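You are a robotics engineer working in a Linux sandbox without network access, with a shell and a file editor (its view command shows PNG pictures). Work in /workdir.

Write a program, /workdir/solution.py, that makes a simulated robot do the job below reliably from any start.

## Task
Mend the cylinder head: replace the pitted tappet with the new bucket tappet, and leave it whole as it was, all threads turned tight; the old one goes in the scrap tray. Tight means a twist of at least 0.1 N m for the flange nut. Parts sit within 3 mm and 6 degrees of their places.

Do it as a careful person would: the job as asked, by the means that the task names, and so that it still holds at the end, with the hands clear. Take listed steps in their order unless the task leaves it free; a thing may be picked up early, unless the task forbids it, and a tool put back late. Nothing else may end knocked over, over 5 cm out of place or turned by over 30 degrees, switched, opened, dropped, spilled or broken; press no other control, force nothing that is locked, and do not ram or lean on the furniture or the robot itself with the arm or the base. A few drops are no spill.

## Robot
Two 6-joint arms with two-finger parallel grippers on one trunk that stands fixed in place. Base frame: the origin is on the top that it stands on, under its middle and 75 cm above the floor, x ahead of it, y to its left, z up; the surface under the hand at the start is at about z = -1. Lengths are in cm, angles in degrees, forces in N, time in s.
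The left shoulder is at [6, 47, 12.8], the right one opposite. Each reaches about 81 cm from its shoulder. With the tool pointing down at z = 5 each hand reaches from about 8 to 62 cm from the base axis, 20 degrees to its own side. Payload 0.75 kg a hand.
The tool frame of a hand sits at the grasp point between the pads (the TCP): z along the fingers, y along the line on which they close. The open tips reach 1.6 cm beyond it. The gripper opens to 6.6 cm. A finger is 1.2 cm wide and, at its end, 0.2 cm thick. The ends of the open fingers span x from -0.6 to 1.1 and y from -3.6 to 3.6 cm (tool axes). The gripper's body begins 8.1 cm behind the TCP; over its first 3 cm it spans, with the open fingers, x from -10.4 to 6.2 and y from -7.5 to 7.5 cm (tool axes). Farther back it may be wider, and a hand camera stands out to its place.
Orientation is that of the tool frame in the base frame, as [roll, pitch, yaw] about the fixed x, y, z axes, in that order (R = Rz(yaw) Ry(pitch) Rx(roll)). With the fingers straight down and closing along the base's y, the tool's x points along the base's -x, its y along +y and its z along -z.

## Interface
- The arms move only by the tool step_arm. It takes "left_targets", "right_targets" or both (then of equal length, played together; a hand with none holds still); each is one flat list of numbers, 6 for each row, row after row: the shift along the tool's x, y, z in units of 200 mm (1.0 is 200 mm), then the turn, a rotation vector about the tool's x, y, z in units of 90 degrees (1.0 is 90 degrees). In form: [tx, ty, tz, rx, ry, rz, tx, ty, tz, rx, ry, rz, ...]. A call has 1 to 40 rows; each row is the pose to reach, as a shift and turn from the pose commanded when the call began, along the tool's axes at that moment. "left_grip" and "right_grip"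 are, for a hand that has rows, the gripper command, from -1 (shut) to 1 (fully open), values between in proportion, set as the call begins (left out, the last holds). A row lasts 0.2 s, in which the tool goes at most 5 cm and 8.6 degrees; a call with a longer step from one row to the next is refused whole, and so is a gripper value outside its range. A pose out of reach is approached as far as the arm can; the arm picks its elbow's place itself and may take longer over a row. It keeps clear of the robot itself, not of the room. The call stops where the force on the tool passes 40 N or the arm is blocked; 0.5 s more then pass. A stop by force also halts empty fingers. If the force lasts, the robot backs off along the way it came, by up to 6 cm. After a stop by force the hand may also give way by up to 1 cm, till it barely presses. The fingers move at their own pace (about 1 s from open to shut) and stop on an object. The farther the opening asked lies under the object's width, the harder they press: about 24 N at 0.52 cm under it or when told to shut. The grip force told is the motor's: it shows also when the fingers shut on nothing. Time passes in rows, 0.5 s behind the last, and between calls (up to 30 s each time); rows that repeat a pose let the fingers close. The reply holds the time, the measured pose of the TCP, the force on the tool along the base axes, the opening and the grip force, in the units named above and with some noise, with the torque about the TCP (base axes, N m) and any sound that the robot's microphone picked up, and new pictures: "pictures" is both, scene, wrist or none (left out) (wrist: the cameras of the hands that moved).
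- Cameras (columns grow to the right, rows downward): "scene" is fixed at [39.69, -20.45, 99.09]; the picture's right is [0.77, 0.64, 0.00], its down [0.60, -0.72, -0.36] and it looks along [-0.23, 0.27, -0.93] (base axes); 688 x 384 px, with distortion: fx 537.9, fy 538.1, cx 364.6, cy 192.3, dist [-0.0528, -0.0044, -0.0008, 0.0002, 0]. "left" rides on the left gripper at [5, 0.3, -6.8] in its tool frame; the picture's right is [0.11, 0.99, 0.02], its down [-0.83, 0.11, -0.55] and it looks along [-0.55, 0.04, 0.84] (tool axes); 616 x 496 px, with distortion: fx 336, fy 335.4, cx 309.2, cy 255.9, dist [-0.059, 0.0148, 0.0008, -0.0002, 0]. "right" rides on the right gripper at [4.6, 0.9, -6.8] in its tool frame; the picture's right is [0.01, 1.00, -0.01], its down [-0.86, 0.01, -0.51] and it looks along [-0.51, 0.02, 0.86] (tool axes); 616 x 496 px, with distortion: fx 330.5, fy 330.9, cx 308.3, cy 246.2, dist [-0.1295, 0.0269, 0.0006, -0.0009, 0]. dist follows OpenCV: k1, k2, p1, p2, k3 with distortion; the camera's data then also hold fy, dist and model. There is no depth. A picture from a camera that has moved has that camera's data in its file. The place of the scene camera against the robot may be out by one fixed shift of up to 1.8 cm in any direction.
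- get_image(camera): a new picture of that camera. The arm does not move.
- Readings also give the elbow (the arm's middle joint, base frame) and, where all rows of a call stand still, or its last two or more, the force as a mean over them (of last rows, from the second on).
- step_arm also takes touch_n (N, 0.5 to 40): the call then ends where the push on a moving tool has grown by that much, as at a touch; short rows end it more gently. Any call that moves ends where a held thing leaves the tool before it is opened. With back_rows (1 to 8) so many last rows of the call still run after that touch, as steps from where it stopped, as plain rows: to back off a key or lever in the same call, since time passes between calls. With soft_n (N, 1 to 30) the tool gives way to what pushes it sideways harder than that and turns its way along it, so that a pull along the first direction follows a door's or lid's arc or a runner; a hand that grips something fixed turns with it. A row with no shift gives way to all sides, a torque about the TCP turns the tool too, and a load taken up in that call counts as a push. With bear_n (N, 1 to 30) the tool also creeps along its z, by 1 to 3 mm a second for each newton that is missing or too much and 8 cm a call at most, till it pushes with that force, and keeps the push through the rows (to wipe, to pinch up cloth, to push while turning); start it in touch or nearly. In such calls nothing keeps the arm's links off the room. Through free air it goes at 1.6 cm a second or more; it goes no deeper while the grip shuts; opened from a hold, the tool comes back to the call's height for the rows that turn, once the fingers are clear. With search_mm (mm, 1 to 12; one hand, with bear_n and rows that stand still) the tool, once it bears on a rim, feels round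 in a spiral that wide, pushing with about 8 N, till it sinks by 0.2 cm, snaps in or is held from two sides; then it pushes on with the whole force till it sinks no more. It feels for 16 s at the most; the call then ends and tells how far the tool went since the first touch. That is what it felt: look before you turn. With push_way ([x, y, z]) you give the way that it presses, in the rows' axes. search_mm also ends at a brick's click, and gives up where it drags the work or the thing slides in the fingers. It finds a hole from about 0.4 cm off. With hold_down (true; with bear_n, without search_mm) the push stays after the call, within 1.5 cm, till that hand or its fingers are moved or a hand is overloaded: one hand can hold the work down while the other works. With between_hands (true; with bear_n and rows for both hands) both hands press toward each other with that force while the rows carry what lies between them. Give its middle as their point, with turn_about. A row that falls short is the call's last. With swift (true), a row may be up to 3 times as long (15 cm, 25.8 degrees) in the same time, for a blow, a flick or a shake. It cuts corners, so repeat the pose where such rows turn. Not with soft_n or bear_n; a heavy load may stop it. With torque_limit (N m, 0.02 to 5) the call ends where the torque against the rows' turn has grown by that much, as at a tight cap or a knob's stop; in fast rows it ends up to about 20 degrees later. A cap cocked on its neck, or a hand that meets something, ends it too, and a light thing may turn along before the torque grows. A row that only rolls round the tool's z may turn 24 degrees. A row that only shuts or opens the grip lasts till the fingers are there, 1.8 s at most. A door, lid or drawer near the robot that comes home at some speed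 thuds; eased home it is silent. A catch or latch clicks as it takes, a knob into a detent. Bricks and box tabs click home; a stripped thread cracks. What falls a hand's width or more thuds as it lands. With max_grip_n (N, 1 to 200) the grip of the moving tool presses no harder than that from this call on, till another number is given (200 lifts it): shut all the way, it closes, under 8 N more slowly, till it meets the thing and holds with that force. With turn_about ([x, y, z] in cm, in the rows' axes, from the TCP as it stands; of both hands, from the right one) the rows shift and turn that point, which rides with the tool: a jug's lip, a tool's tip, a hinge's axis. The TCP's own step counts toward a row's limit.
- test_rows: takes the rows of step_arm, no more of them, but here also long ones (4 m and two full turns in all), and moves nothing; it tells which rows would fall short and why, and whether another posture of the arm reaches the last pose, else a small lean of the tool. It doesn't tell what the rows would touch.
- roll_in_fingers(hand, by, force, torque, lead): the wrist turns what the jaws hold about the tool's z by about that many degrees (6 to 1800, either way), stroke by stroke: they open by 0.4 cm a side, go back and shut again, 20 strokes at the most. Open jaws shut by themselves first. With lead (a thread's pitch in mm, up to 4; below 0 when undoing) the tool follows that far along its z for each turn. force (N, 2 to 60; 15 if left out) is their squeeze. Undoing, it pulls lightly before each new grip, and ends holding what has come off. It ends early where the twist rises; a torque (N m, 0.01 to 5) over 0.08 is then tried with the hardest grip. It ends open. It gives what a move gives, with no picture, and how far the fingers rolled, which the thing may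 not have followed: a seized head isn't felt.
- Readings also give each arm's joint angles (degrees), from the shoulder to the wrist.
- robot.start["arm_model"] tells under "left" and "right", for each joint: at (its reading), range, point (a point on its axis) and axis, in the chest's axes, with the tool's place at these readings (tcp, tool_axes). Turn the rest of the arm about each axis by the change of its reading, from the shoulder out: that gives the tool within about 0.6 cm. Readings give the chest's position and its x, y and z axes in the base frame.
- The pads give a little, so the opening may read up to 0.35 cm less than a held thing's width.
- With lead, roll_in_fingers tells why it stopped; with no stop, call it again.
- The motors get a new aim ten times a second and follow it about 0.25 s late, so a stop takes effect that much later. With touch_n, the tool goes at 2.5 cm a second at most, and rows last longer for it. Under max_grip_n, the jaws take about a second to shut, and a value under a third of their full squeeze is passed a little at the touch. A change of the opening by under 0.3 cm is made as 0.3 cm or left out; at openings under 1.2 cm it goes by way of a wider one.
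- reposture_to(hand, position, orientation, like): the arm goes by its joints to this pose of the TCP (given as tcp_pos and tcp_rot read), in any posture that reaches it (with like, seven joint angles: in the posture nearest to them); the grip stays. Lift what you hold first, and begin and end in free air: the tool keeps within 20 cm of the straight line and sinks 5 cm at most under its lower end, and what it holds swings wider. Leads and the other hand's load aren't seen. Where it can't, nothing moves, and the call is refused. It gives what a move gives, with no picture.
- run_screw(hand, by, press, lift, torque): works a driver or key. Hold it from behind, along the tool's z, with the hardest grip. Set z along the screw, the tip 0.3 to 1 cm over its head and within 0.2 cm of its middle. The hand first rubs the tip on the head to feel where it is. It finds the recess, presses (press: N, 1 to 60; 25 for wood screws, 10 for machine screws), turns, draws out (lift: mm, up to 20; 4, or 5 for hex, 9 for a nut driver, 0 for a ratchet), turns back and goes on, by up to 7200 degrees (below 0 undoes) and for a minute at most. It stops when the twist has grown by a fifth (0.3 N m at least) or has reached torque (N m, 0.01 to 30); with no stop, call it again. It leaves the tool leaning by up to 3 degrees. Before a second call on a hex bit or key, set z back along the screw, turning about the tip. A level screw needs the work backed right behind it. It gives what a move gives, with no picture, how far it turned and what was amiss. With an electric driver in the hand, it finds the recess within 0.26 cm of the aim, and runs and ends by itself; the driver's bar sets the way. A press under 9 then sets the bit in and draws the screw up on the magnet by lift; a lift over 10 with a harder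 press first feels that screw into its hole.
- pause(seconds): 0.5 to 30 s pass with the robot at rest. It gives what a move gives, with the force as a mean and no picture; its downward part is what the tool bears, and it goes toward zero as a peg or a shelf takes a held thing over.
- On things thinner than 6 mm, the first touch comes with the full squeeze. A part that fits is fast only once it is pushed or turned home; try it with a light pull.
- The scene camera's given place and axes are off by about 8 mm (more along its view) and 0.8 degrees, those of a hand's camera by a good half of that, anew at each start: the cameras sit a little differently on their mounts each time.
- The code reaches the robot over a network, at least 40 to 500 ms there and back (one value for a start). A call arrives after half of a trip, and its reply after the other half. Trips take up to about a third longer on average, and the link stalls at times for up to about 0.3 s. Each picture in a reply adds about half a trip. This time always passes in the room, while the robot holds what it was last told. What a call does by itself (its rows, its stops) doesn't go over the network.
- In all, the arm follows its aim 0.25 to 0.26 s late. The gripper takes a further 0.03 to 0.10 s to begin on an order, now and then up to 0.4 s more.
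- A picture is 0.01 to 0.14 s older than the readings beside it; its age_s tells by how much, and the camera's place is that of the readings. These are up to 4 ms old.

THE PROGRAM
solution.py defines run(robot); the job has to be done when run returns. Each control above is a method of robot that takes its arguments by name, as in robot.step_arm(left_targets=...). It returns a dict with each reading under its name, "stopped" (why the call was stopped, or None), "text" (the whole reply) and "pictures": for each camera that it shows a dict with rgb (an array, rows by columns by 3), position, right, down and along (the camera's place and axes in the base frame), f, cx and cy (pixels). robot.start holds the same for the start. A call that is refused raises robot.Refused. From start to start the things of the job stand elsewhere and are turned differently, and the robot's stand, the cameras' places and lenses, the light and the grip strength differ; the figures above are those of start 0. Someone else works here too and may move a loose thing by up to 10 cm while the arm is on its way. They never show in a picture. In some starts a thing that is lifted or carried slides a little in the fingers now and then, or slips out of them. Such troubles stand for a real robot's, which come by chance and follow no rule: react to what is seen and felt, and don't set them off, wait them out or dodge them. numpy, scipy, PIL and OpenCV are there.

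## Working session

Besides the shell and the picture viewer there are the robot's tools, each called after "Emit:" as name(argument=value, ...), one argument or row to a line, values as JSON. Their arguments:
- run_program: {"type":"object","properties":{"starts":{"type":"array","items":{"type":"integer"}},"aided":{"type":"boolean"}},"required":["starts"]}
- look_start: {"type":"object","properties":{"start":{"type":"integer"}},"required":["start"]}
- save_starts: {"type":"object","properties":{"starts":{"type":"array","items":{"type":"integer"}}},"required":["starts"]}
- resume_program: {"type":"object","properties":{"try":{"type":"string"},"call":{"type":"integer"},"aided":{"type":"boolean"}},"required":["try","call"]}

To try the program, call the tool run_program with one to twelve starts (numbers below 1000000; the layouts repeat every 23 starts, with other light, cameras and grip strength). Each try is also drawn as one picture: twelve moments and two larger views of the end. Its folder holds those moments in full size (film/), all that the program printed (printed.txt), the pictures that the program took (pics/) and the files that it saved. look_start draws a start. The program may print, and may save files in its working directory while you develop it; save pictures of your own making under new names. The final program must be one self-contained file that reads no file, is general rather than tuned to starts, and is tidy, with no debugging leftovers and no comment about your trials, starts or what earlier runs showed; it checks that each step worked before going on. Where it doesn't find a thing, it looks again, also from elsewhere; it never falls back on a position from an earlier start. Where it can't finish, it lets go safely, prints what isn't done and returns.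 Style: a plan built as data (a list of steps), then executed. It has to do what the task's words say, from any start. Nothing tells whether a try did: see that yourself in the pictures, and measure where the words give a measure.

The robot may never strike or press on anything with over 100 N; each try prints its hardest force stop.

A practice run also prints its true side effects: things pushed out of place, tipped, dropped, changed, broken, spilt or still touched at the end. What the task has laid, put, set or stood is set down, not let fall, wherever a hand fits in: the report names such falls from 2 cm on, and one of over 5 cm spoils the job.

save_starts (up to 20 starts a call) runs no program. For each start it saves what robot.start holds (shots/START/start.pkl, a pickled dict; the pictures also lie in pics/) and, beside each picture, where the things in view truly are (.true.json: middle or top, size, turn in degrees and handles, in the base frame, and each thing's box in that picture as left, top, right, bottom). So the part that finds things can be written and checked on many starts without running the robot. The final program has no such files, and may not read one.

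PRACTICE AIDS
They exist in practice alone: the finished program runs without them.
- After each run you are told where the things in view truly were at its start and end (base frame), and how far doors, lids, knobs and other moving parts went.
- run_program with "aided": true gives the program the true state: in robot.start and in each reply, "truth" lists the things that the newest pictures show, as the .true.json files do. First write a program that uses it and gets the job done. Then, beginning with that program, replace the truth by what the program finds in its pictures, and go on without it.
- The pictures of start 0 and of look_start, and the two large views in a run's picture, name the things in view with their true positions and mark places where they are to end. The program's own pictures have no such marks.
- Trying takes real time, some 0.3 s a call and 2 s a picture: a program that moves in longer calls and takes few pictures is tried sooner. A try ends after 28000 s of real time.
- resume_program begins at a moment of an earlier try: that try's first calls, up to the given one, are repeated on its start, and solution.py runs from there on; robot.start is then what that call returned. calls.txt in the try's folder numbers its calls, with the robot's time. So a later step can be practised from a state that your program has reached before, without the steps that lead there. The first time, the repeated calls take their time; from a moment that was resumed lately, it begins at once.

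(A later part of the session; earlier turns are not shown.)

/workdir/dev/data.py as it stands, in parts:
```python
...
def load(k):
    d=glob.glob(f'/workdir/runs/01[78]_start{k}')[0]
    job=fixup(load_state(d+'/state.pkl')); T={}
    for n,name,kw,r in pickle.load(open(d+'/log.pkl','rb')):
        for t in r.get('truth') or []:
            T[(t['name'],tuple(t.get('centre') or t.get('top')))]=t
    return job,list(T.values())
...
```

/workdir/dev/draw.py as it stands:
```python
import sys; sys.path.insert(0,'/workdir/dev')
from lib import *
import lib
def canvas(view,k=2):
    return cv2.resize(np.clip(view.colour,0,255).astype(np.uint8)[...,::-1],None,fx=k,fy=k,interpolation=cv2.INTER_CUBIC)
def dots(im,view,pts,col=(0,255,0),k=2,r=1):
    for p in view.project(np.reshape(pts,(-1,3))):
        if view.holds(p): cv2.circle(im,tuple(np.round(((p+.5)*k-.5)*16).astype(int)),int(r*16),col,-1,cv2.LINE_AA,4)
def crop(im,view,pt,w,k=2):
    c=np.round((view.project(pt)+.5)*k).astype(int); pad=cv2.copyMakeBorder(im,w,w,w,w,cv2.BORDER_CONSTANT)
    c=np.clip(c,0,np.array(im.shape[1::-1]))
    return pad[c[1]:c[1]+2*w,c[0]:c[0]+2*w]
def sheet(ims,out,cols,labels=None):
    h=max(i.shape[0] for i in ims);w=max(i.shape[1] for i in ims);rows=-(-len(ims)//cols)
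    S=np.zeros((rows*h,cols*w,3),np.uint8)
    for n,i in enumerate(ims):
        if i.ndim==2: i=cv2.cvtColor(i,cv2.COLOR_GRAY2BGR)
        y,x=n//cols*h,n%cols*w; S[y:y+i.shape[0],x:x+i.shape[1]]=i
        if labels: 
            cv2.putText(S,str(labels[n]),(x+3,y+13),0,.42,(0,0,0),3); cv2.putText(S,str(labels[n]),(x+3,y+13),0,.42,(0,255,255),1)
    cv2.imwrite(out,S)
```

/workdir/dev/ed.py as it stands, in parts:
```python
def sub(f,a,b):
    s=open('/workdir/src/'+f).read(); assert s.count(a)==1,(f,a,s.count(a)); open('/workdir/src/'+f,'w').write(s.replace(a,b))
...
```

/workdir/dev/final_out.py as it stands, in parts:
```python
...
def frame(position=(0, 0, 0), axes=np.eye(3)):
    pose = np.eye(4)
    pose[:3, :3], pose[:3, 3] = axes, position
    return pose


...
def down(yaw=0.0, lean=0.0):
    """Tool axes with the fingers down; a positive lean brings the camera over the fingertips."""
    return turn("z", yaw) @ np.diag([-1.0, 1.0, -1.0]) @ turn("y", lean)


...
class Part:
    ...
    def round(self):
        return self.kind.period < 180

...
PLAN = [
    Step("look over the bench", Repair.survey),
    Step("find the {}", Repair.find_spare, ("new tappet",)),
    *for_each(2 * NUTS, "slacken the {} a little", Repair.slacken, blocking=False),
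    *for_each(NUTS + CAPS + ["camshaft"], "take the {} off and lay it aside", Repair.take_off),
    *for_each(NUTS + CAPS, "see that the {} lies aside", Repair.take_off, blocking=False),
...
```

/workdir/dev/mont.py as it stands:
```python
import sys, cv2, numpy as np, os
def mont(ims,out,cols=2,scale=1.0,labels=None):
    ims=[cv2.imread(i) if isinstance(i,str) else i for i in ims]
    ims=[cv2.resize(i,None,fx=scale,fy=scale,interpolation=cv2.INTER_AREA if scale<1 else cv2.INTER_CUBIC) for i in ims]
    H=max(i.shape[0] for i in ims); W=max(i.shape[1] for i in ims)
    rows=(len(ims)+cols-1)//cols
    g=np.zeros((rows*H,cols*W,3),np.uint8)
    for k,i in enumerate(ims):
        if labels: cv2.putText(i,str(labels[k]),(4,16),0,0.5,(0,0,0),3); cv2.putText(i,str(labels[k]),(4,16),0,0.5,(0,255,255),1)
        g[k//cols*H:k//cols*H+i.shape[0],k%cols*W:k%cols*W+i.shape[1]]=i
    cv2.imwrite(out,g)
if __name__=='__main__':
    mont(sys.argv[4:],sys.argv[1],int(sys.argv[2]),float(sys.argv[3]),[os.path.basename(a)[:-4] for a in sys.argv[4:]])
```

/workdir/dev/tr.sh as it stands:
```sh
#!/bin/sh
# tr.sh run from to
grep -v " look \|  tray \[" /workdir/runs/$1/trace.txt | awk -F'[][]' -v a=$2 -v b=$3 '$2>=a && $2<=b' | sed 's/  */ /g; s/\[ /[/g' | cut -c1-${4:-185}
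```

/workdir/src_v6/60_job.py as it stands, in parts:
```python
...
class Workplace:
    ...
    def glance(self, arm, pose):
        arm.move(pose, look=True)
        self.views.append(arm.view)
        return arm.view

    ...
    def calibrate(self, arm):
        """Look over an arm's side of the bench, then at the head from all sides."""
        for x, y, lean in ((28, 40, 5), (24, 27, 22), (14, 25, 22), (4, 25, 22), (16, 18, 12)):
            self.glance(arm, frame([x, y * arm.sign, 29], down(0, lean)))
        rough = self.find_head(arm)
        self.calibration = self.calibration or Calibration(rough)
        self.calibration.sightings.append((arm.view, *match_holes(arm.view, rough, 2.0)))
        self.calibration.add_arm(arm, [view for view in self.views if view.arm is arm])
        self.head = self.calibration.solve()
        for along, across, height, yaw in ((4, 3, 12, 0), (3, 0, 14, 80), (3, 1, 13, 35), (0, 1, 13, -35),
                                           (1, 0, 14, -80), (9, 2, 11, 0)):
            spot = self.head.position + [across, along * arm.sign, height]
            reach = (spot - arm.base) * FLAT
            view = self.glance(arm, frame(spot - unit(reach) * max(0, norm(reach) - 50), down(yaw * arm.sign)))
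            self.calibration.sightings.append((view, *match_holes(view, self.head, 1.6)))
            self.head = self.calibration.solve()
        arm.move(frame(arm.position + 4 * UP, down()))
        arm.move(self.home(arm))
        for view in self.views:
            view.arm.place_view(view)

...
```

View /workdir/view/a.png

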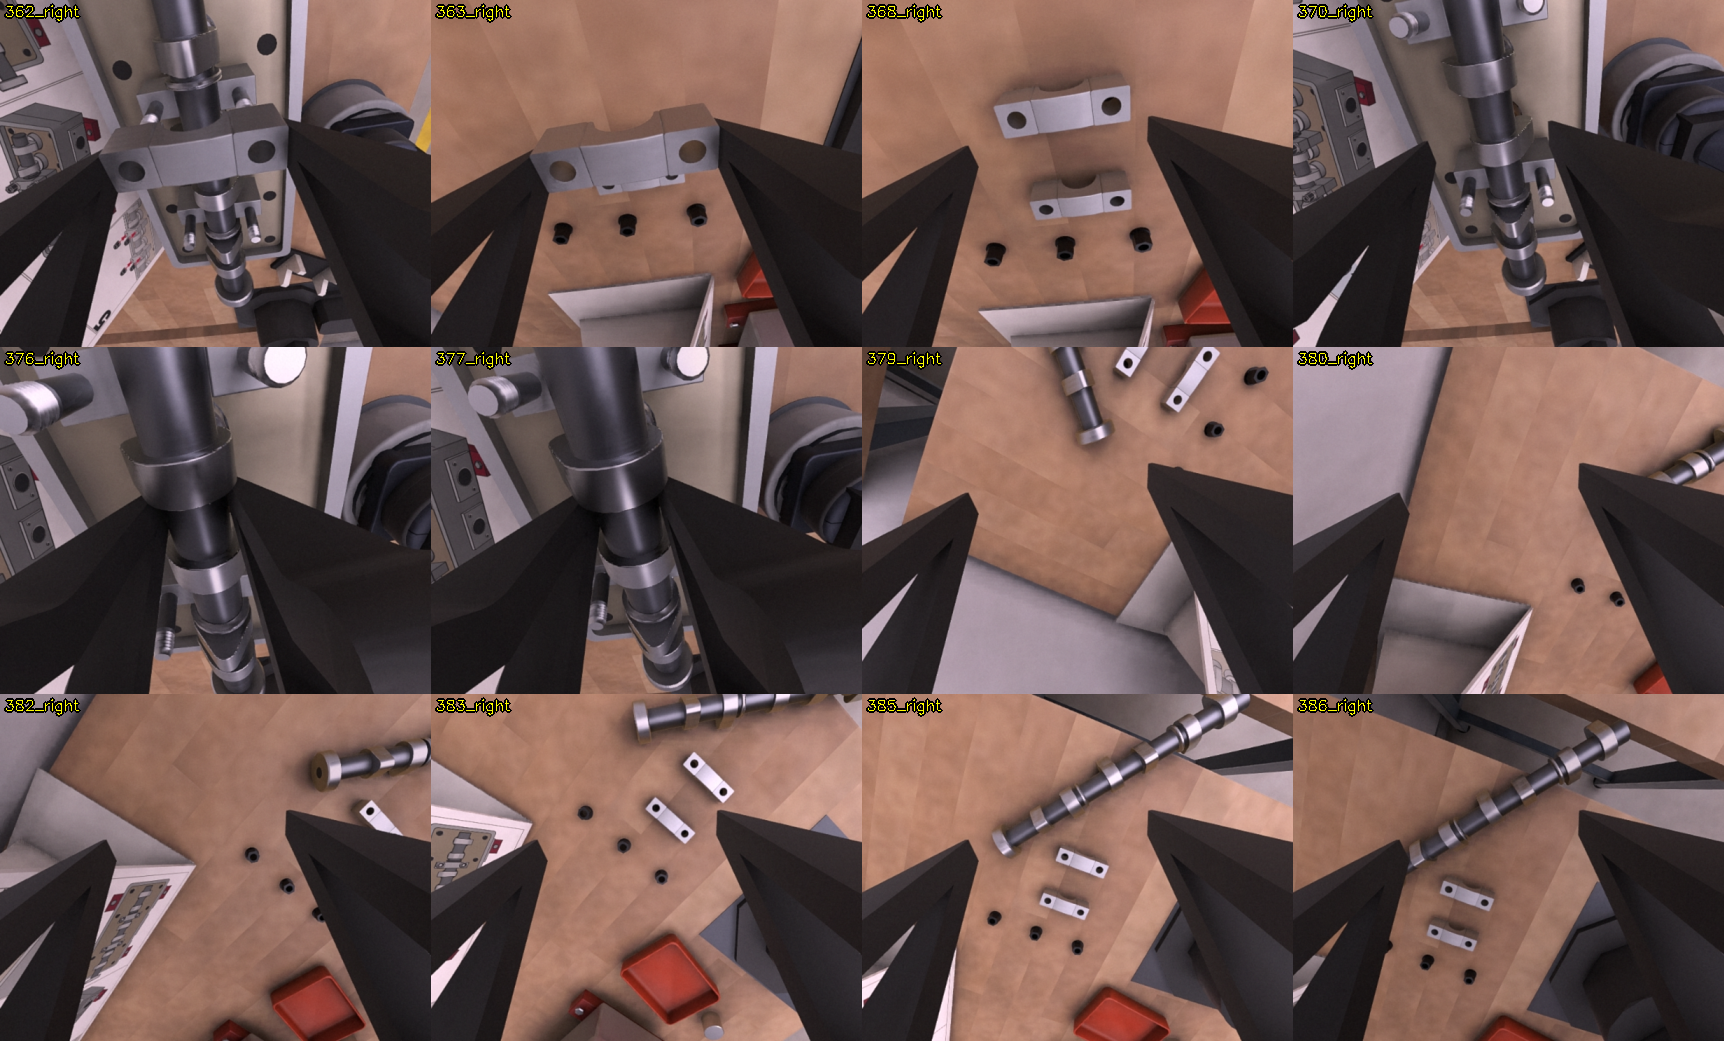

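```bash
cd /workdir/dev; cat > by.py <<'E'
# bystander movements in aided runs
import glob,pickle,sys,os,numpy as np
for d in sorted(glob.glob('/workdir/runs/0*_start*')):
    if not os.path.exists(d+'/log.pkl') or not any(k+'_' in d for k in sys.argv[1:]): continue
    last={};out=[]
    for n,name,kw,r in pickle.load(open(d+'/log.pkl','rb')):
        for t in r.get('truth') or []:
            if 'centre' in t and any(w in t['name'] for w in('leaflet','rest','tray')):
                k=t['name']; c=np.array(t['centre'])
                if k in last and np.linalg.norm(c-last[k][1])>.35: out.append(f"{k[-7:]} {last[k][0]}-{n} {np.round(c-last[k][1],1)}")
                last[k]=n,c
    if out: print(d.split('/')[-1],'; '.join(out))
E
python3 by.py 021 022 025 026 028 032 034
```

```text
021_start1 leaflet 294-295 [ 5.6 -3.1  0. ]
021_start10 leaflet 244-253 [ 5.4 -3.   0. ]
021_start3 leaflet 331-340 [1.4 5.9 0. ]
021_start5 leaflet 375-376 [ 1.9 -0.7  0. ]; leaflet 398-399 [3.4 1.5 0. ]; leaflet 406-407 [ 2.6 -1.6  0. ]; leaflet 427-428 [1.4 0.5 0. ]
022_start1 leaflet 385-386 [-0.4  0.2  0. ]
022_start14 leaflet 254-262 [ 0.2 -0.4  0. ]
022_start21 leaflet 311-312 [0.2 0.3 0. ]; leaflet 312-313 [0.4 0.5 0. ]
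022_start22 leaflet 474-475 [ 3.7 -1.5  0. ]; leaflet 500-501 [0.9 0.9 0. ]; leaflet 501-502 [0.3 1.4 0. ]
025_start24 leaflet 389-390 [-0.2  0.8  0. ]
025_start26 leaflet 241-248 [0.1 0.4 0. ]; leaflet 287-325 [-7.7 17.6  2.6]; leaflet 325-345 [ 5.8 -6.6 -9.2]
025_start27 leaflet 273-283 [ 4.2 -2.8  0. ]
025_start33 leaflet 268-269 [ 5.6 -3.3  0. ]
026_start37 leaflet 260-269 [ 3.7 -1.3  0. ]
028_start58 ap tray 394-395 [-0.3  0.2  0. ]
028_start60 leaflet 471-472 [-0.3  0.2  0. ]
028_start61 leaflet 411-412 [-0.3  0.2  0. ]; leaflet 413-414 [-0.3  0.2  0. ]; leaflet 414-415 [-0.8  0.   0. ]
028_start62 leaflet 351-359 [16.4 -9.   0. ]
032_start68 ap tray 314-315 [-0.4  0.4  0. ]; leaflet 346-348 [3.1 1.  0. ]
034_start70 leaflet 373-374 [0.2 0.4 0. ]
034_start72 leaflet 347-355 [ 0.5 -0.2  0. ]; leaflet 376-397 [-0.6  0.5  0. ]
```

```bash
cd /workdir; cd dev; cat > lf.py <<'E'
from data import *
for k in range(23):
    d=glob.glob(f'/workdir/runs/01[78]_start{k}')[0]; T={}
    for n,name,kw,r in pickle.load(open(d+'/log.pkl','rb')):
        for t in r.get('truth') or []:
            if 'centre' in t and not any(w in t['name'] for w in ('tappet','cap','nut','tray')): T[t['name']]=t
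    print(k,' | '.join(f"{n[-12:]} {t['centre']} {t.get('size') if n!='camshaft' else ''} {t['yaw']}" for n,t in sorted(T.items()) if norm(t['centre'][:2])<75 and 'rest' not in n))
E
python3 lf.py
```

```text
0 camshaft [12.9, -6.4, 10.8]  93.0 | head leaflet [-17.7, -2.9, 11.4] [39.3, 18.0, 24.8] 92.0
1 camshaft [15.7, -4.5, 12.0]  -97.0 | head leaflet [43.4, -3.5, 13.2] [42.0, 19.2, 26.5] -95.0
2 camshaft [15.7, -1.9, 10.8]  -83.0 | head leaflet [50.4, -9.0, 12.2] [40.6, 18.6, 25.6] -87.0
3 camshaft [15.0, -5.1, 11.4]  -98.0 | head leaflet [38.4, -3.5, 13.4] [45.3, 20.8, 28.6] -96.0
4 camshaft [17.4, -4.8, 11.9]  -87.0 | head leaflet [44.7, -15.7, 12.4] [39.5, 18.1, 24.9] -103.0
5 camshaft [15.4, -2.5, 11.5]  -87.0 | head leaflet [41.0, -4.2, 11.9] [39.2, 18.0, 24.8] -83.0
6 camshaft [16.4, -5.6, 10.6]  -93.0 | head leaflet [46.8, 4.2, 11.8] [39.8, 18.3, 25.2] -73.0
7 camshaft [14.0, -3.1, 11.0]  98.0 | head leaflet [-17.6, 2.1, 13.3] [43.6, 20.0, 27.5] 101.0
8 camshaft [15.9, -5.2, 12.0]  85.0 | head leaflet [-16.8, -4.2, 13.0] [41.7, 19.1, 26.4] 83.0
9 camshaft [15.0, -2.9, 11.4]  -84.0 | head leaflet [42.9, 3.4, 13.9] [45.1, 20.7, 28.5] -76.0
10 camshaft [14.7, -5.0, 11.4]  -87.0 | head leaflet [44.1, -13.9, 13.5] [44.0, 20.2, 27.8] -95.0
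11 camshaft [15.1, -5.3, 11.0]  86.0
12 camshaft [13.7, -2.2, 12.0]  102.0
13 camshaft [13.8, -4.4, 10.7]  104.0 | head leaflet [-15.7, -16.0, 12.1] [41.3, 18.9, 26.1] 105.0
14 camshaft [14.5, -4.4, 12.1]  -90.0 | head leaflet [34.9, -5.6, 14.0] [44.4, 20.4, 28.1] -90.0
15 camshaft [16.3, -8.8, 11.2]  86.0 | head leaflet [-16.9, 4.9, 12.8] [43.3, 19.8, 27.3] 90.0
16 camshaft [17.0, -6.6, 11.2]  -93.0 | head leaflet [38.7, -21.7, 11.7] [40.3, 18.5, 25.4] -88.0
17 camshaft [13.4, -8.1, 11.3]  87.0 | head leaflet [-18.7, -1.6, 12.9] [42.1, 19.3, 26.6] 92.0
18 camshaft [14.4, -4.5, 11.7]  88.0 | head leaflet [-19.1, 11.9, 12.7] [42.1, 19.3, 26.6] 89.0
19 camshaft [15.9, -3.4, 10.8]  -80.0 | head leaflet [46.9, -12.9, 12.4] [41.0, 18.8, 25.9] -93.0
20 camshaft [16.2, -4.2, 11.3]  -82.0
21 camshaft [13.2, 1.2, 10.8]  -86.0 | head leaflet [39.3, 13.6, 12.9] [43.2, 19.8, 27.3] -98.0
22 camshaft [13.5, -6.0, 10.7]  -97.0 | head leaflet [38.0, -1.2, 13.1] [44.2, 20.3, 27.9] -87.0
```

```bash
cd /workdir; for a in "025_start27 273 283" "025_start33 266 269" "026_start37 260 269" "028_start62 351 359" "032_start68 344 348" "022_start22 473 475" "034_start72 347 355" "034_start70 372 374" "025_start24 388 390"; do echo "== $a"; sh dev/tr.sh $a 150 | grep -E "STEP|route|TROUBLE|free_place|SHORT" | cut -c1-140; done
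```

```text
== 025_start27 273 283
[278] free_place camshaft [42. -55. 1.83] -145.53 tilt 0.0 room 3.46 cost 0.29
[278] route right [42.01 -54.98 8.65] 34.14 cost 0.26 top 29.65 43
[280] TROUBLE the camshaft slipped out of the fingers
[280] STEP take the camshaft off and lay it aside
== 025_start33 266 269
[268] free_place camshaft [40. -57. 1.39] -161.16 tilt 0.0 room 4.09 cost 0.3
[268] route right [40.03 -56.98 7.97] 18.69 cost 0.2 top 28.97 44
== 026_start37 260 269
[260] free_place camshaft [44. -49. 1.87] -134.48 tilt 0.0 room 3.86 cost 0.28
[260] route right [43.97 -49. 8.63] 45.08 cost 0.29 top 29.63 42
[262] free_place camshaft [44. -49. 1.87] -134.5 tilt 0.0 room 3.86 cost 0.13
[262] route right [43.98 -49.03 8.93] 45.3 cost 0.01 top 10.43 7
[268] STEP find the pitted tappet
[268] route right [15.71 -2.95 22.34] -60.0 cost 0.2 top 27.72 44
== 028_start62 351 359
[353] TROUBLE the camshaft slipped out of the fingers
[353] STEP take the camshaft off and lay it aside
[353] route right [27.07 -17.42 18.98] -180.0 cost 0.03 top 31.17 27
[354] route right [18.17 -10.96 28.29] -180.0 cost 0.0 top 28.29 10
[356] route right [27.12 -27.23 18.41] 20.0 cost 0.01 top 19.91 34
[357] route right [24. -36. 28.] 0.0 cost 0.01 top 28.0 9
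[358] route left [35.56 4.51 16.77] -20.0 cost 0.0 top 28.08 18
== 032_start68 344 348
[344] route right [18.85 -28.11 8.42] 0.0 cost 0.03 top 19.54 31
[345] route right [17.69 -27.57 8.42] 20.0 cost 0.01 top 9.74 9
[346] route right [20.01 -25.79 19.56] 20.0 cost 0.01 top 19.56 8
[347] route right [41.17 -25.69 7.14] 80.0 cost 0.19 top 19.4 21
[348] route right [36.03 -24.84 7.74] 80.0 cost 0.13 top 7.74 7
== 022_start22 473 475
[474] route left [23.79 1.23 6.62] 0.0 cost 0.36 top 28.55 28
[475] route left [15.94 6.45 18.59] 0.0 cost 0.22 top 18.59 11
== 034_start72 347 355
[347] free_place camshaft [40. -49. 0.79] -142.91 tilt 0.0 room 3.28 cost 0.26
[347] route right [40.04 -48.98 7.48] 37.05 cost 0.17 top 30.48 43
[354] STEP see that the first nut lies aside
[354] STEP see that the second nut lies aside
[354] STEP see that the third nut lies aside
[354] STEP see that the fourth nut lies aside
[354] STEP see that the first bearing cap lies aside
[354] STEP see that the second bearing cap lies aside
[354] STEP find the pitted tappet
[354] route right [14.76 -4.15 20.97] 40.0 cost 0.11 top 20.97 35
== 034_start70 372 374
[373] free_place first bearing cap [40. -35. 1.87] -96.09 tilt 0.0 room 3.59 cost 0.2
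[373] route right [40.04 -34.69 8.25] 83.54 cost 0.12 top 19.25 30
== 025_start24 388 390
[389] route right [15.14 -5.91 18.27] 83.64 cost 0.25 top 28.32 40
```

```bash
cd /workdir; python3 dev/mont.py view/a.png 7 0.42 runs/035_start89/pics/000_scene.png $(ls runs/035_start89/pics/*.png | grep -v /000_ | sort -t/ -k4 -n | sed -n "1,26p")
```

```text
(no output)
```

View /workdir/view/a.png

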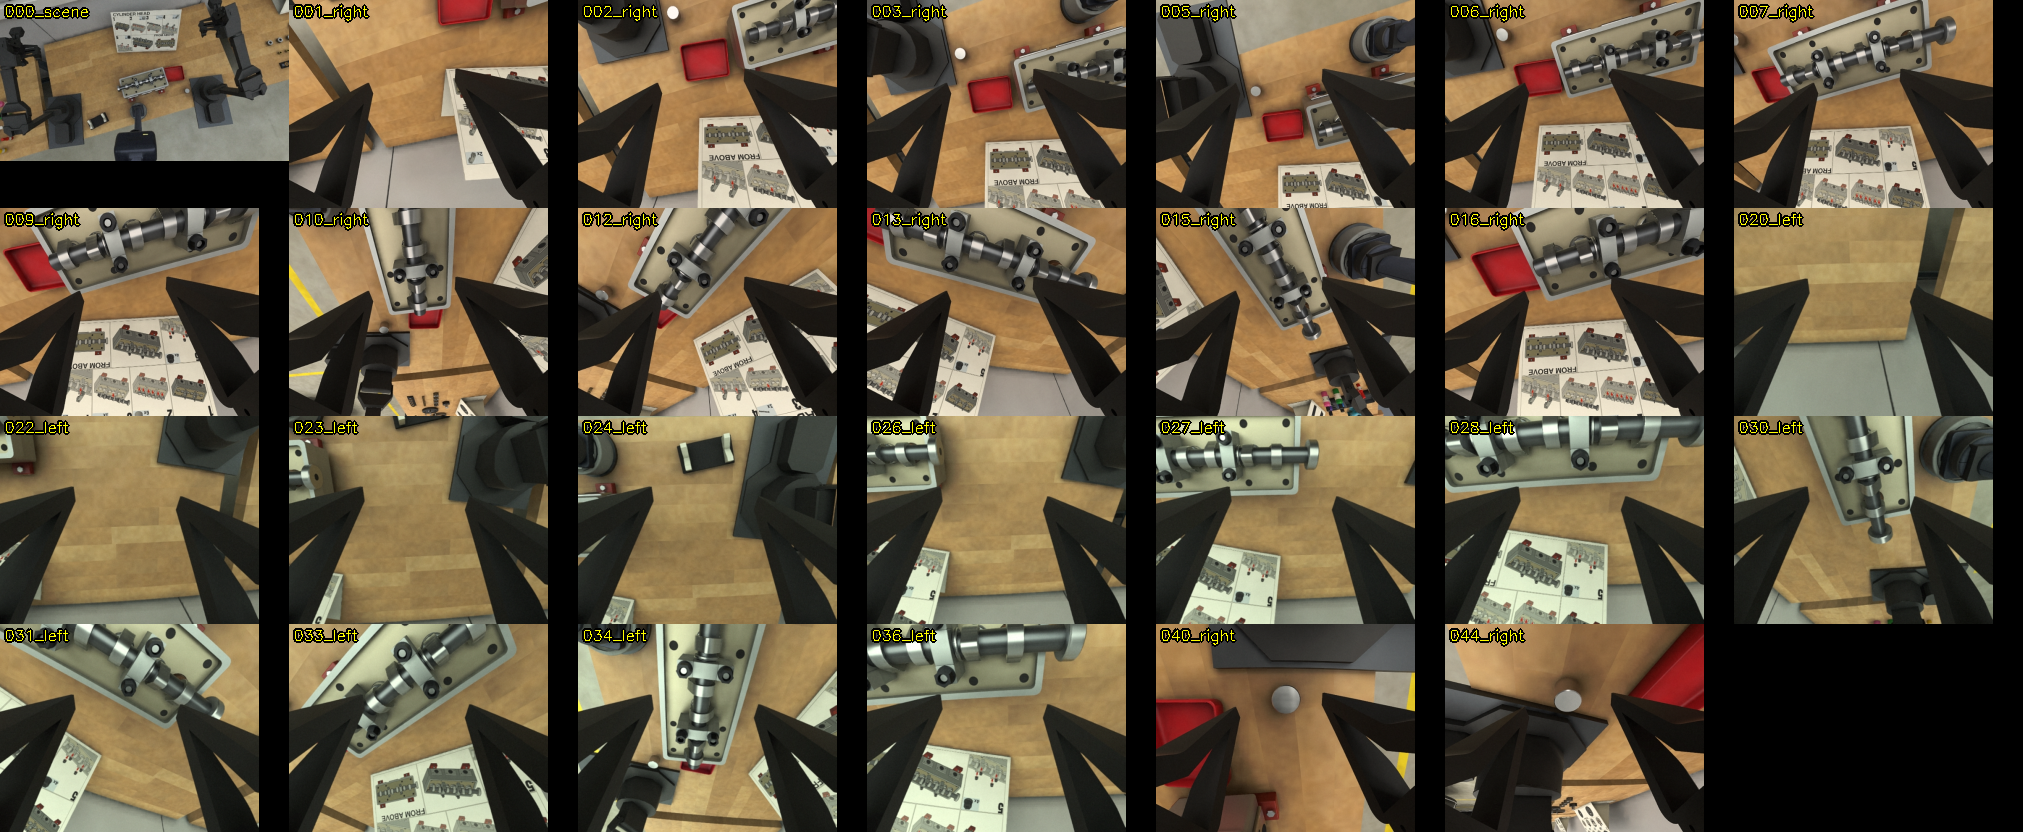

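```bash
cd /workdir/dev; python3 - <<'E'
from ed import *
sub('60_job.py','''        for x, y, lean in ((28, 40, 5), (24, 27, 22), (14, 25, 22), (4, 25, 22), (16, 18, 12)):
            self.glance(arm, frame([x, y * arm.sign, 29], down(0, lean)))
''','''        for x, y, yaw, lean in ((28, 40, 0, 5), (24, 27, 0, 22), (14, 25, 0, 22), (4, 25, 0, 22), (8, 21, -140, 0),
                                (16, 18, 0, 12)):
            self.glance(arm, frame([x, y * arm.sign, 29], down(yaw * arm.sign, lean)))
''')
E
cat > exp17.py <<'E'

PLAN[:]=PLAN[:1]
E
cd ..; sh dev/build.sh dev/exp17.py
```

```text
(no output)
```

Emit:
run_program(
  starts=[69,76,77,80,81,82,83,84,85,86,87,90],
  aided=true,
)

```text
start 69: the program ran to its end; ended at 92 s after 30 calls; force stops 0; side effects: none; picture: runs/036_start69/film.png
truly, at the start (base frame, cm): bucket tappet middle [13.3, -15.1, 7.9], turned 93.0 degrees; bucket tappet middle [13.1, -11.4, 7.9], turned 93.0 degrees; bucket tappet middle [29.9, 6.3, 0.3], turned 49.0 degrees; bucket tappet middle [12.5, 1.7, 7.9], turned 93.0 degrees; camshaft middle [12.9, -6.4, 10.8], turned 93.0 degrees; cam bearing cap middle [13.0, -9.1, 11.5], turned 93.0 degrees; cam bearing cap middle [12.6, -0.6, 11.5], turned 93.0 degrees; flange nut middle [15.1, -9.0, 13.2], turned -100.0 degrees; flange nut middle [10.9, -9.1, 13.1], turned -119.0 degrees; flange nut middle [14.7, -0.5, 13.0], turned 93.0 degrees; flange nut middle [10.5, -0.7, 13.0], turned 93.0 degrees; pitted tappet middle [12.7, -3.0, 7.9], turned 93.0 degrees; scrap tray top [8.6, 18.5, -0.6], turned 167.0 degrees; camshaft rest middle [24.3, -37.2, 1.1], turned 73.0 degrees; red scrap tray middle [8.6, 18.5, 0.3], turned -13.0 degrees
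truly, at the end (base frame, cm): bucket tappet middle [13.3, -15.1, 7.9], turned 93.0 degrees; bucket tappet middle [13.1, -11.4, 7.9], turned 93.0 degrees; bucket tappet middle [12.9, -6.7, 7.9], turned 93.0 degrees; bucket tappet middle [29.9, 6.3, 0.3], turned 49.0 degrees; bucket tappet middle [12.5, 1.7, 7.9], turned 93.0 degrees; bucket tappet middle [12.4, 5.4, 7.9], turned 93.0 degrees; camshaft middle [12.9, -6.4, 10.8], turned 93.0 degrees; cam bearing cap middle [13.0, -9.1, 11.5], turned 93.0 degrees; cam bearing cap middle [12.6, -0.6, 11.5], turned 93.0 degrees; flange nut middle [15.1, -9.0, 13.2], turned -100.0 degrees; flange nut middle [10.9, -9.1, 13.1], turned -119.0 degrees; flange nut middle [14.7, -0.5, 13.0], turned 93.0 degrees; flange nut middle [10.5, -0.7, 13.0], turned 93.0 degrees; pitted tappet middle [12.7, -3.0, 7.9], turned 93.0 degrees; scrap tray top [8.6, 18.5, -0.6], turned 167.0 degrees; camshaft rest middle [24.3, -37.2, 1.1], turned 73.0 degrees
The head is mended.

start 76: the program ran to its end; ended at 107 s after 30 calls; force stops 0; side effects: none; picture: runs/036_start76/film.png
truly, at the start (base frame, cm): bucket tappet middle [15.2, -11.5, 8.2], turned 98.0 degrees; bucket tappet middle [14.7, -8.0, 8.2], turned 98.0 degrees; bucket tappet middle [13.6, 0.1, 8.2], turned 98.0 degrees; bucket tappet middle [27.9, -1.0, 0.8], turned -153.0 degrees; camshaft middle [14.0, -3.1, 11.0], turned 98.0 degrees; cam bearing cap middle [14.4, -5.7, 11.7], turned 98.0 degrees; cam bearing cap middle [13.3, 2.4, 11.7], turned 98.0 degrees; flange nut middle [16.4, -5.4, 13.3], turned -180.0 degrees; flange nut middle [12.4, -6.0, 13.2], turned 98.0 degrees; flange nut middle [15.3, 2.7, 13.2], turned 98.0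 degrees; flange nut middle [11.2, 2.2, 13.3], turned 16.0 degrees; pitted tappet middle [12.9, 4.7, 8.2], turned 98.0 degrees; scrap tray top [8.5, 24.7, -0.1], turned 86.0 degrees; red scrap tray middle [8.5, 24.7, 0.8], turned -94.0 degrees; camshaft rest middle [34.1, -34.0, 1.6], turned 99.0 degrees
truly, at the end (base frame, cm): bucket tappet middle [15.2, -11.5, 8.2], turned 98.0 degrees; bucket tappet middle [14.7, -8.0, 8.2], turned 98.0 degrees; bucket tappet middle [14.1, -3.4, 8.2], turned 98.0 degrees; bucket tappet middle [13.6, 0.1, 8.2], turned 98.0 degrees; bucket tappet middle [27.9, -1.0, 0.8], turned -153.0 degrees; bucket tappet middle [12.4, 8.3, 8.2], turned 98.0 degrees; camshaft middle [14.0, -3.1, 11.0], turned 98.0 degrees; cam bearing cap middle [14.4, -5.7, 11.7], turned 98.0 degrees; cam bearing cap middle [13.3, 2.4, 11.7], turned 98.0 degrees; flange nut middle [16.4, -5.4, 13.3], turned -180.0 degrees; flange nut middle [12.4, -6.0, 13.2], turned 98.0 degrees; flange nut middle [15.3, 2.7, 13.2], turned 98.0 degrees; flange nut middle [11.2, 2.2, 13.3], turned 16.0 degrees; pitted tappet middle [12.9, 4.7, 8.2], turned 98.0 degrees; scrap tray top [8.5, 24.7, -0.1], turned 86.0 degrees; camshaft rest middle [34.1, -34.0, 1.6], turned 99.0 degrees
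The head is mended.

start 77: the program ran to its end; ended at 106 s after 30 calls; force stops 0; side effects: none; picture: runs/036_start77/film.png
truly, at the start (base frame, cm): bucket tappet middle [15.2, -14.2, 9.0], turned 85.0 degrees; bucket tappet middle [15.5, -10.5, 9.0], turned 85.0 degrees; bucket tappet middle [15.9, -5.5, 9.0], turned 85.0 degrees; bucket tappet middle [16.2, -1.7, 9.0], turned 85.0 degrees; bucket tappet middle [24.2, -2.1, 1.1], turned 38.0 degrees; bucket tappet middle [16.9, 7.0, 9.0], turned 85.0 degrees; camshaft middle [15.9, -5.2, 12.0], turned 85.0 degrees; cam bearing cap middle [15.7, -8.0, 12.8], turned 85.0 degrees; cam bearing cap middle [16.4, 0.7, 12.8], turned 85.0 degrees; flange nut middle [17.9, -8.2, 14.3], turned 85.0 degrees; flange nut middle [13.5, -7.8, 14.3], turned 85.0 degrees; flange nut middle [18.6, 0.6, 14.5], turned -55.0 degrees; flange nut middle [14.2, 0.9, 14.4], turned -37.0 degrees; pitted tappet middle [16.6, 3.2, 9.0], turned 85.0 degrees; scrap tray top [28.7, 19.0, 0.2], turned 22.0 degrees; red scrap tray middle [28.7, 19.0, 1.0], turned -158.0 degrees
truly, at the end (base frame, cm): bucket tappet middle [15.2, -14.2, 9.0], turned 85.0 degrees; bucket tappet middle [15.5, -10.5, 9.0], turned 85.0 degrees; bucket tappet middle [15.9, -5.5, 9.0], turned 85.0 degrees; bucket tappet middle [16.2, -1.7, 9.0], turned 85.0 degrees; bucket tappet middle [24.2, -2.1, 1.1], turned 38.0 degrees; bucket tappet middle [16.9, 7.0, 9.0], turned 85.0 degrees; camshaft middle [15.9, -5.2, 12.0], turned 85.0 degrees; cam bearing cap middle [15.7, -8.0, 12.8], turned 85.0 degrees; cam bearing cap middle [16.4, 0.7, 12.8], turned 85.0 degrees; flange nut middle [17.9, -8.2, 14.3], turned 85.0 degrees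; flange nut middle [13.5, -7.8, 14.3], turned 85.0 degrees; flange nut middle [18.6, 0.6, 14.5], turned -55.0 degrees; flange nut middle [14.2, 0.9, 14.4], turned -37.0 degrees; pitted tappet middle [16.6, 3.2, 9.0], turned 85.0 degrees; scrap tray top [28.7, 19.0, 0.2], turned 22.0 degrees; camshaft rest middle [29.8, -29.0, 1.8], turned 98.0 degrees
The head is mended.

start 80: the program ran to its end; ended at 91 s after 30 calls; force stops 0; side effects: none; picture: runs/036_start80/film.png
truly, at the start (base frame, cm): 
truly, at the end (base frame, cm): 
The head is mended.

start 81: the program ran to its end; ended at 96 s after 30 calls; force stops 0; side effects: none; picture: runs/036_start81/film.png
truly, at the start (base frame, cm): bucket tappet middle [15.6, -11.0, 9.0], turned 102.0 degrees; bucket tappet middle [14.8, -7.3, 9.0], turned 102.0 degrees; bucket tappet middle [13.0, 1.2, 9.0], turned 102.0 degrees; bucket tappet middle [24.2, 0.3, 1.0], turned 62.0 degrees; camshaft middle [13.7, -2.2, 12.0], turned 102.0 degrees; cam bearing cap middle [14.3, -4.9, 12.8], turned 102.0 degrees; cam bearing cap middle [12.5, 3.7, 12.8], turned 102.0 degrees; flange nut middle [16.4, -4.4, 14.4], turned -3.0 degrees; flange nut middle [12.1, -5.4, 14.3], turned -133.0 degrees; flange nut middle [14.6, 4.1, 14.4], turned -14.0 degrees; flange nut middle [10.3, 3.2, 14.3], turned 102.0 degrees; pitted tappet middle [11.9, 6.1, 9.0], turned 102.0 degrees; scrap tray top [6.3, 27.1, 0.1], turned -98.0 degrees; camshaft rest middle [33.2, -30.7, 1.7], turned 68.0 degrees; red scrap tray middle [6.3, 27.1, 1.0], turned 82.0 degrees
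truly, at the end (base frame, cm): bucket tappet middle [15.6, -11.0, 9.0], turned 102.0 degrees; bucket tappet middle [14.8, -7.3, 9.0], turned 102.0 degrees; bucket tappet middle [13.8, -2.5, 9.0], turned 102.0 degrees; bucket tappet middle [13.0, 1.2, 9.0], turned 102.0 degrees; bucket tappet middle [24.2, 0.3, 1.0], turned 62.0 degrees; camshaft middle [13.7, -2.2, 12.0], turned 102.0 degrees; cam bearing cap middle [14.3, -4.9, 12.8], turned 102.0 degrees; cam bearing cap middle [12.5, 3.7, 12.8], turned 102.0 degrees; flange nut middle [16.4, -4.4, 14.4], turned -3.0 degrees; flange nut middle [12.1, -5.4, 14.3], turned -133.0 degrees; flange nut middle [14.6, 4.1, 14.4], turned -14.0 degrees; flange nut middle [10.3, 3.2, 14.3], turned 102.0 degrees; pitted tappet middle [11.9, 6.1, 9.0], turned 102.0 degrees; scrap tray top [6.3, 27.1, 0.1], turned -98.0 degrees; camshaft rest middle [33.2, -30.7, 1.7], turned 68.0 degrees; red scrap tray middle [6.3, 27.1, 1.0], turned 82.0 degrees
The head is mended.

start 82: the program ran to its end; ended at 100 s after 31 calls; force stops 0; side effects: none; picture: runs/036_start82/film.png
truly, at the start (base frame, cm): 
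truly, at the end (base frame, cm): 
The head is mended.

start 83: the program ran to its end; ended at 98 s after 31 calls; force stops 0; side effects: none; picture: runs/036_start83/film.png
truly, at the start (base frame, cm): bucket tappet middle [14.5, 4.6, 9.1], turned -90.0 degrees; bucket tappet middle [14.5, 0.9, 9.1], turned -90.0 degrees; bucket tappet middle [4.4, -26.4, 1.2], turned -151.0 degrees; bucket tappet middle [14.5, -7.8, 9.1], turned -90.0 degrees; bucket tappet middle [14.4, -16.5, 9.1], turned -90.0 degrees; camshaft middle [14.5, -4.4, 12.1], turned -90.0 degrees; cam bearing cap middle [14.5, -1.6, 12.9], turned -90.0 degrees; cam bearing cap middle [14.4, -10.3, 12.9], turned -90.0 degrees; flange nut middle [12.3, -1.6, 14.4], turned -90.0 degrees; flange nut middle [16.7, -1.6, 14.5], turned 116.0 degrees; flange nut middle [12.3, -10.3, 14.5], turned 109.0 degrees; flange nut middle [16.6, -10.3, 14.4], turned -90.0 degrees; red scrap tray middle [15.1, -28.6, 1.2], turned 167.0 degrees; cylinder head leaflet middle [34.9, -5.6, 14.0], turned -90.0 degrees
truly, at the end (base frame, cm): bucket tappet middle [14.5, 4.6, 9.1], turned -90.0 degrees; bucket tappet middle [14.5, 0.9, 9.1], turned -90.0 degrees; bucket tappet middle [4.4, -26.4, 1.2], turned -151.0 degrees; bucket tappet middle [14.5, -7.8, 9.1], turned -90.0 degrees; bucket tappet middle [14.4, -16.5, 9.1], turned -90.0 degrees; camshaft middle [14.5, -4.4, 12.1], turned -90.0 degrees; cam bearing cap middle [14.5, -1.6, 12.9], turned -90.0 degrees; cam bearing cap middle [14.4, -10.3, 12.9], turned -90.0 degrees; flange nut middle [12.3, -1.6, 14.4], turned -90.0 degrees; flange nut middle [16.7, -1.6, 14.5], turned 116.0 degrees; flange nut middle [12.3, -10.3, 14.5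], turned 109.0 degrees; flange nut middle [16.6, -10.3, 14.4], turned -90.0 degrees; red scrap tray middle [15.1, -28.6, 1.2], turned 167.0 degrees; cylinder head leaflet middle [34.9, -5.6, 14.0], turned -90.0 degrees
The head is mended.

start 84: the program ran to its end; ended at 91 s after 30 calls; force stops 0; side effects: none; picture: runs/036_start84/film.png
truly, at the start (base frame, cm): bucket tappet middle [15.7, -17.7, 8.2], turned 86.0 degrees; bucket tappet middle [28.6, 1.5, 0.4], turned 63.0 degrees; bucket tappet middle [16.9, -0.5, 8.2], turned 86.0 degrees; camshaft middle [16.3, -8.8, 11.2], turned 86.0 degrees; cam bearing cap middle [16.1, -11.5, 11.9], turned 86.0 degrees; cam bearing cap middle [16.8, -3.0, 11.9], turned 86.0 degrees; flange nut middle [18.3, -11.7, 13.4], turned 86.0 degrees; flange nut middle [14.0, -11.4, 13.4], turned 86.0 degrees; flange nut middle [18.9, -3.1, 13.6], turned -100.0 degrees; flange nut middle [14.6, -2.8, 13.6], turned -100.0 degrees; pitted tappet middle [16.6, -5.4, 8.2], turned 86.0 degrees; camshaft rest middle [22.7, -38.8, 1.1], turned 44.0 degrees; red scrap tray middle [15.1, 19.3, 0.3], turned -75.0 degrees
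truly, at the end (base frame, cm): bucket tappet middle [15.7, -17.7, 8.2], turned 86.0 degrees; bucket tappet middle [16.3, -9.1, 8.2], turned 86.0 degrees; bucket tappet middle [28.6, 1.5, 0.4], turned 63.0 degrees; bucket tappet middle [16.9, -0.5, 8.2], turned 86.0 degrees; bucket tappet middle [17.2, 3.2, 8.2], turned 86.0 degrees; camshaft middle [16.3, -8.8, 11.2], turned 86.0 degrees; cam bearing cap middle [16.1, -11.5, 11.9], turned 86.0 degrees; cam bearing cap middle [16.8, -3.0, 11.9], turned 86.0 degrees; flange nut middle [18.3, -11.7, 13.4], turned 86.0 degrees; flange nut middle [14.0, -11.4, 13.4], turned 86.0 degrees; flange nut middle [18.9, -3.1, 13.6], turned -100.0 degrees; flange nut middle [14.6, -2.8, 13.6], turned -100.0 degrees; pitted tappet middle [16.6, -5.4, 8.2], turned 86.0 degrees; scrap tray top [15.1, 19.3, -0.5], turned 105.0 degrees; camshaft rest middle [22.7, -38.8, 1.1], turned 44.0 degrees; red scrap tray middle [15.1, 19.3, 0.3], turned -75.0 degrees
The head is mended.

start 85: the program ran to its end; ended at 99 s after 30 calls; force stops 0; side effects: none; picture: runs/036_start85/film.png
truly, at the start (base frame, cm): bucket tappet middle [17.5, 2.4, 8.2], turned -93.0 degrees; bucket tappet middle [17.3, -1.4, 8.2], turned -93.0 degrees; bucket tappet middle [17.0, -6.3, 8.2], turned -93.0 degrees; bucket tappet middle [16.9, -10.1, 8.2], turned -93.0 degrees; bucket tappet middle [4.7, -29.6, 0.3], turned -73.0 degrees; bucket tappet middle [16.4, -18.8, 8.2], turned -93.0 degrees; camshaft middle [17.0, -6.6, 11.2], turned -93.0 degrees; cam bearing cap middle [17.2, -3.9, 12.0], turned -93.0 degrees; cam bearing cap middle [16.7, -12.6, 12.0], turned -93.0 degrees; flange nut middle [15.0, -3.7, 13.5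], turned -93.0 degrees; flange nut middle [19.3, -4.0, 13.7], turned -177.0 degrees; flange nut middle [14.6, -12.5, 13.5], turned -93.0 degrees; flange nut middle [18.9, -12.7, 13.5], turned -93.0 degrees; pitted tappet middle [16.6, -15.0, 8.2], turned -93.0 degrees; scrap tray top [20.6, -33.1, -0.6], turned -50.0 degrees; cylinder head leaflet middle [38.7, -21.7, 11.7], turned -88.0 degrees
truly, at the end (base frame, cm): bucket tappet middle [17.5, 2.4, 8.2], turned -93.0 degrees; bucket tappet middle [17.3, -1.4, 8.2], turned -93.0 degrees; bucket tappet middle [17.0, -6.3, 8.2], turned -93.0 degrees; bucket tappet middle [16.9, -10.1, 8.2], turned -93.0 degrees; bucket tappet middle [4.7, -29.6, 0.3], turned -73.0 degrees; bucket tappet middle [16.4, -18.8, 8.2], turned -93.0 degrees; camshaft middle [17.0, -6.6, 11.2], turned -93.0 degrees; cam bearing cap middle [17.2, -3.9, 12.0], turned -93.0 degrees; cam bearing cap middle [16.7, -12.6, 12.0], turned -93.0 degrees; flange nut middle [15.0, -3.7, 13.5], turned -93.0 degrees; flange nut middle [19.3, -4.0, 13.7], turned -177.0 degrees; flange nut middle [14.6, -12.5, 13.5], turned -93.0 degrees; flange nut middle [18.9, -12.7, 13.5], turned -93.0 degrees; pitted tappet middle [16.6, -15.0, 8.2], turned -93.0 degrees; scrap tray top [20.6, -33.1, -0.6], turned -50.0 degrees; red scrap tray middle [20.6, -33.1, 0.2], turned 130.0 degrees
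The head is mended.

start 86: the program ran to its end; ended at 95 s after 30 calls; force stops 0; side effects: none; picture: runs/036_start86/film.png
truly, at the start (base frame, cm): bucket tappet middle [12.9, -16.7, 8.4], turned 87.0 degrees; bucket tappet middle [13.1, -13.1, 8.4], turned 87.0 degrees; bucket tappet middle [16.0, 29.7, 0.9], turned -119.0 degrees; bucket tappet middle [13.6, -4.8, 8.4], turned 87.0 degrees; bucket tappet middle [13.9, -0.1, 8.4], turned 87.0 degrees; camshaft middle [13.4, -8.1, 11.3], turned 87.0 degrees; cam bearing cap middle [13.2, -10.7, 12.0], turned 87.0 degrees; cam bearing cap middle [13.7, -2.4, 12.0], turned 87.0 degrees; flange nut middle [15.3, -10.9, 13.6], turned 67.0 degrees; flange nut middle [11.2, -10.6, 13.7], turned 109.0 degrees; flange nut middle [15.8, -2.6, 13.5], turned 87.0 degrees; flange nut middle [11.6, -2.3, 13.5], turned 87.0 degrees; scrap tray top [11.4, 16.6, 0.0], turned 133.0 degrees; camshaft rest middle [21.0, -37.4, 1.6], turned 36.0 degrees
truly, at the end (base frame, cm): bucket tappet middle [12.9, -16.7, 8.4], turned 87.0 degrees; bucket tappet middle [13.1, -13.1, 8.4], turned 87.0 degrees; bucket tappet middle [16.0, 29.7, 0.9], turned -119.0 degrees; bucket tappet middle [13.6, -4.8, 8.4], turned 87.0 degrees; bucket tappet middle [13.9, -0.1, 8.4], turned 87.0 degrees; bucket tappet middle [14.1, 3.5, 8.4], turned 87.0 degrees; camshaft middle [13.4, -8.1, 11.3], turned 87.0 degrees; cam bearing cap middle [13.2, -10.7, 12.0], turned 87.0 degrees; cam bearing cap middle [13.7, -2.4, 12.0], turned 87.0 degrees; flange nut middle [15.3, -10.9, 13.6], turned 67.0 degrees; flange nut middle [11.2, -10.6, 13.7], turned 109.0 degrees; flange nut middle [15.8, -2.6, 13.5], turned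 87.0 degrees; flange nut middle [11.6, -2.3, 13.5], turned 87.0 degrees; pitted tappet middle [13.4, -8.4, 8.4], turned 87.0 degrees; scrap tray top [11.4, 16.6, 0.0], turned 133.0 degrees; camshaft rest middle [21.0, -37.4, 1.6], turned 36.0 degrees
The head is mended.

start 87: the program ran to its end; ended at 96 s after 30 calls; force stops 0; side effects: none; picture: runs/036_start87/film.png
truly, at the start (base frame, cm): bucket tappet middle [14.1, -13.5, 8.7], turned 88.0 degrees; bucket tappet middle [14.4, -4.8, 8.7], turned 88.0 degrees; bucket tappet middle [14.8, 4.0, 8.7], turned 88.0 degrees; bucket tappet middle [31.3, 18.1, 0.7], turned 122.0 degrees; camshaft middle [14.4, -4.5, 11.7], turned 88.0 degrees; cam bearing cap middle [14.3, -7.2, 12.4], turned 88.0 degrees; cam bearing cap middle [14.7, 1.5, 12.4], turned 88.0 degrees; flange nut middle [16.5, -7.3, 14.0], turned 88.0 degrees; flange nut middle [12.2, -7.2, 14.1], turned 14.0 degrees; flange nut middle [16.9, 1.4, 14.0], turned 88.0 degrees; flange nut middle [12.5, 1.6, 14.0], turned 88.0 degrees; pitted tappet middle [14.9, 7.7, 8.7], turned 88.0 degrees; scrap tray top [17.9, 27.5, -0.2], turned -82.0 degrees; red scrap tray middle [17.9, 27.5, 0.7], turned 98.0 degrees; camshaft rest middle [29.3, -35.4, 1.4], turned 80.0 degrees
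truly, at the end (base frame, cm): bucket tappet middle [14.1, -13.5, 8.7], turned 88.0 degrees; bucket tappet middle [14.4, -4.8, 8.7], turned 88.0 degrees; bucket tappet middle [14.8, 4.0, 8.7], turned 88.0 degrees; bucket tappet middle [31.3, 18.1, 0.7], turned 122.0 degrees; camshaft middle [14.4, -4.5, 11.7], turned 88.0 degrees; cam bearing cap middle [14.3, -7.2, 12.4], turned 88.0 degrees; cam bearing cap middle [14.7, 1.5, 12.4], turned 88.0 degrees; flange nut middle [16.5, -7.3, 14.0], turned 88.0 degrees; flange nut middle [12.2, -7.2, 14.1], turned 14.0 degrees; flange nut middle [16.9, 1.4, 14.0], turned 88.0 degrees; flange nut middle [12.5, 1.6, 14.0], turned 88.0 degrees; pitted tappet middle [14.9, 7.7, 8.7], turned 88.0 degrees; scrap tray top [17.9, 27.5, -0.2], turned -82.0 degrees; camshaft rest middle [29.3, -35.4, 1.4], turned 80.0 degrees; red scrap tray middle [17.9, 27.5, 0.7], turned 98.0 degrees
The head is mended.

start 90: the program ran to its end; ended at 92 s after 30 calls; force stops 0; side effects: none; picture: runs/036_start90/film.png
truly, at the start (base frame, cm): bucket tappet middle [12.6, 9.7, 8.0], turned -86.0 degrees; bucket tappet middle [12.8, 6.2, 8.0], turned -86.0 degrees; bucket tappet middle [13.2, 1.5, 8.0], turned -86.0 degrees; bucket tappet middle [13.4, -2.0, 8.0], turned -86.0 degrees; bucket tappet middle [5.4, -24.3, 0.5], turned 38.0 degrees; camshaft middle [13.2, 1.2, 10.8], turned -86.0 degrees; cam bearing cap middle [13.0, 3.8, 11.5], turned -86.0 degrees; cam bearing cap middle [13.6, -4.4, 11.5], turned -86.0 degrees; flange nut middle [10.9, 3.7, 13.0], turned 128.0 degrees; flange nut middle [15.0, 4.0, 12.9], turned -86.0 degrees; flange nut middle [11.5, -4.5, 13.0], turned 37.0 degrees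; flange nut middle [15.7, -4.2, 13.0], turned 27.0 degrees; pitted tappet middle [13.8, -6.7, 8.0], turned -86.0 degrees; scrap tray top [17.2, -23.9, -0.4], turned 85.0 degrees; cylinder head leaflet middle [39.3, 13.6, 12.9], turned -98.0 degrees; red scrap tray middle [17.2, -23.9, 0.4], turned -95.0 degrees
truly, at the end (base frame, cm): bucket tappet middle [12.6, 9.7, 8.0], turned -86.0 degrees; bucket tappet middle [12.8, 6.2, 8.0], turned -86.0 degrees; bucket tappet middle [13.2, 1.5, 8.0], turned -86.0 degrees; bucket tappet middle [13.4, -2.0, 8.0], turned -86.0 degrees; bucket tappet middle [5.4, -24.3, 0.5], turned 38.0 degrees; camshaft middle [13.2, 1.2, 10.8], turned -86.0 degrees; cam bearing cap middle [13.0, 3.8, 11.5], turned -86.0 degrees; cam bearing cap middle [13.6, -4.4, 11.5], turned -86.0 degrees; flange nut middle [10.9, 3.7, 13.0], turned 128.0 degrees; flange nut middle [15.0, 4.0, 12.9], turned -86.0 degrees; flange nut middle [11.5, -4.5, 13.0], turned 37.0 degrees; flange nut middle [15.7, -4.2, 13.0], turned 27.0 degrees; pitted tappet middle [13.8, -6.7, 8.0], turned -86.0 degrees; scrap tray top [17.2, -23.9, -0.4], turned 85.0 degrees; red scrap tray middle [17.2, -23.9, 0.4], turned -95.0 degrees; cylinder head leaflet middle [39.3, 13.6, 12.9], turned -98.0 degrees
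The head is mended.
```

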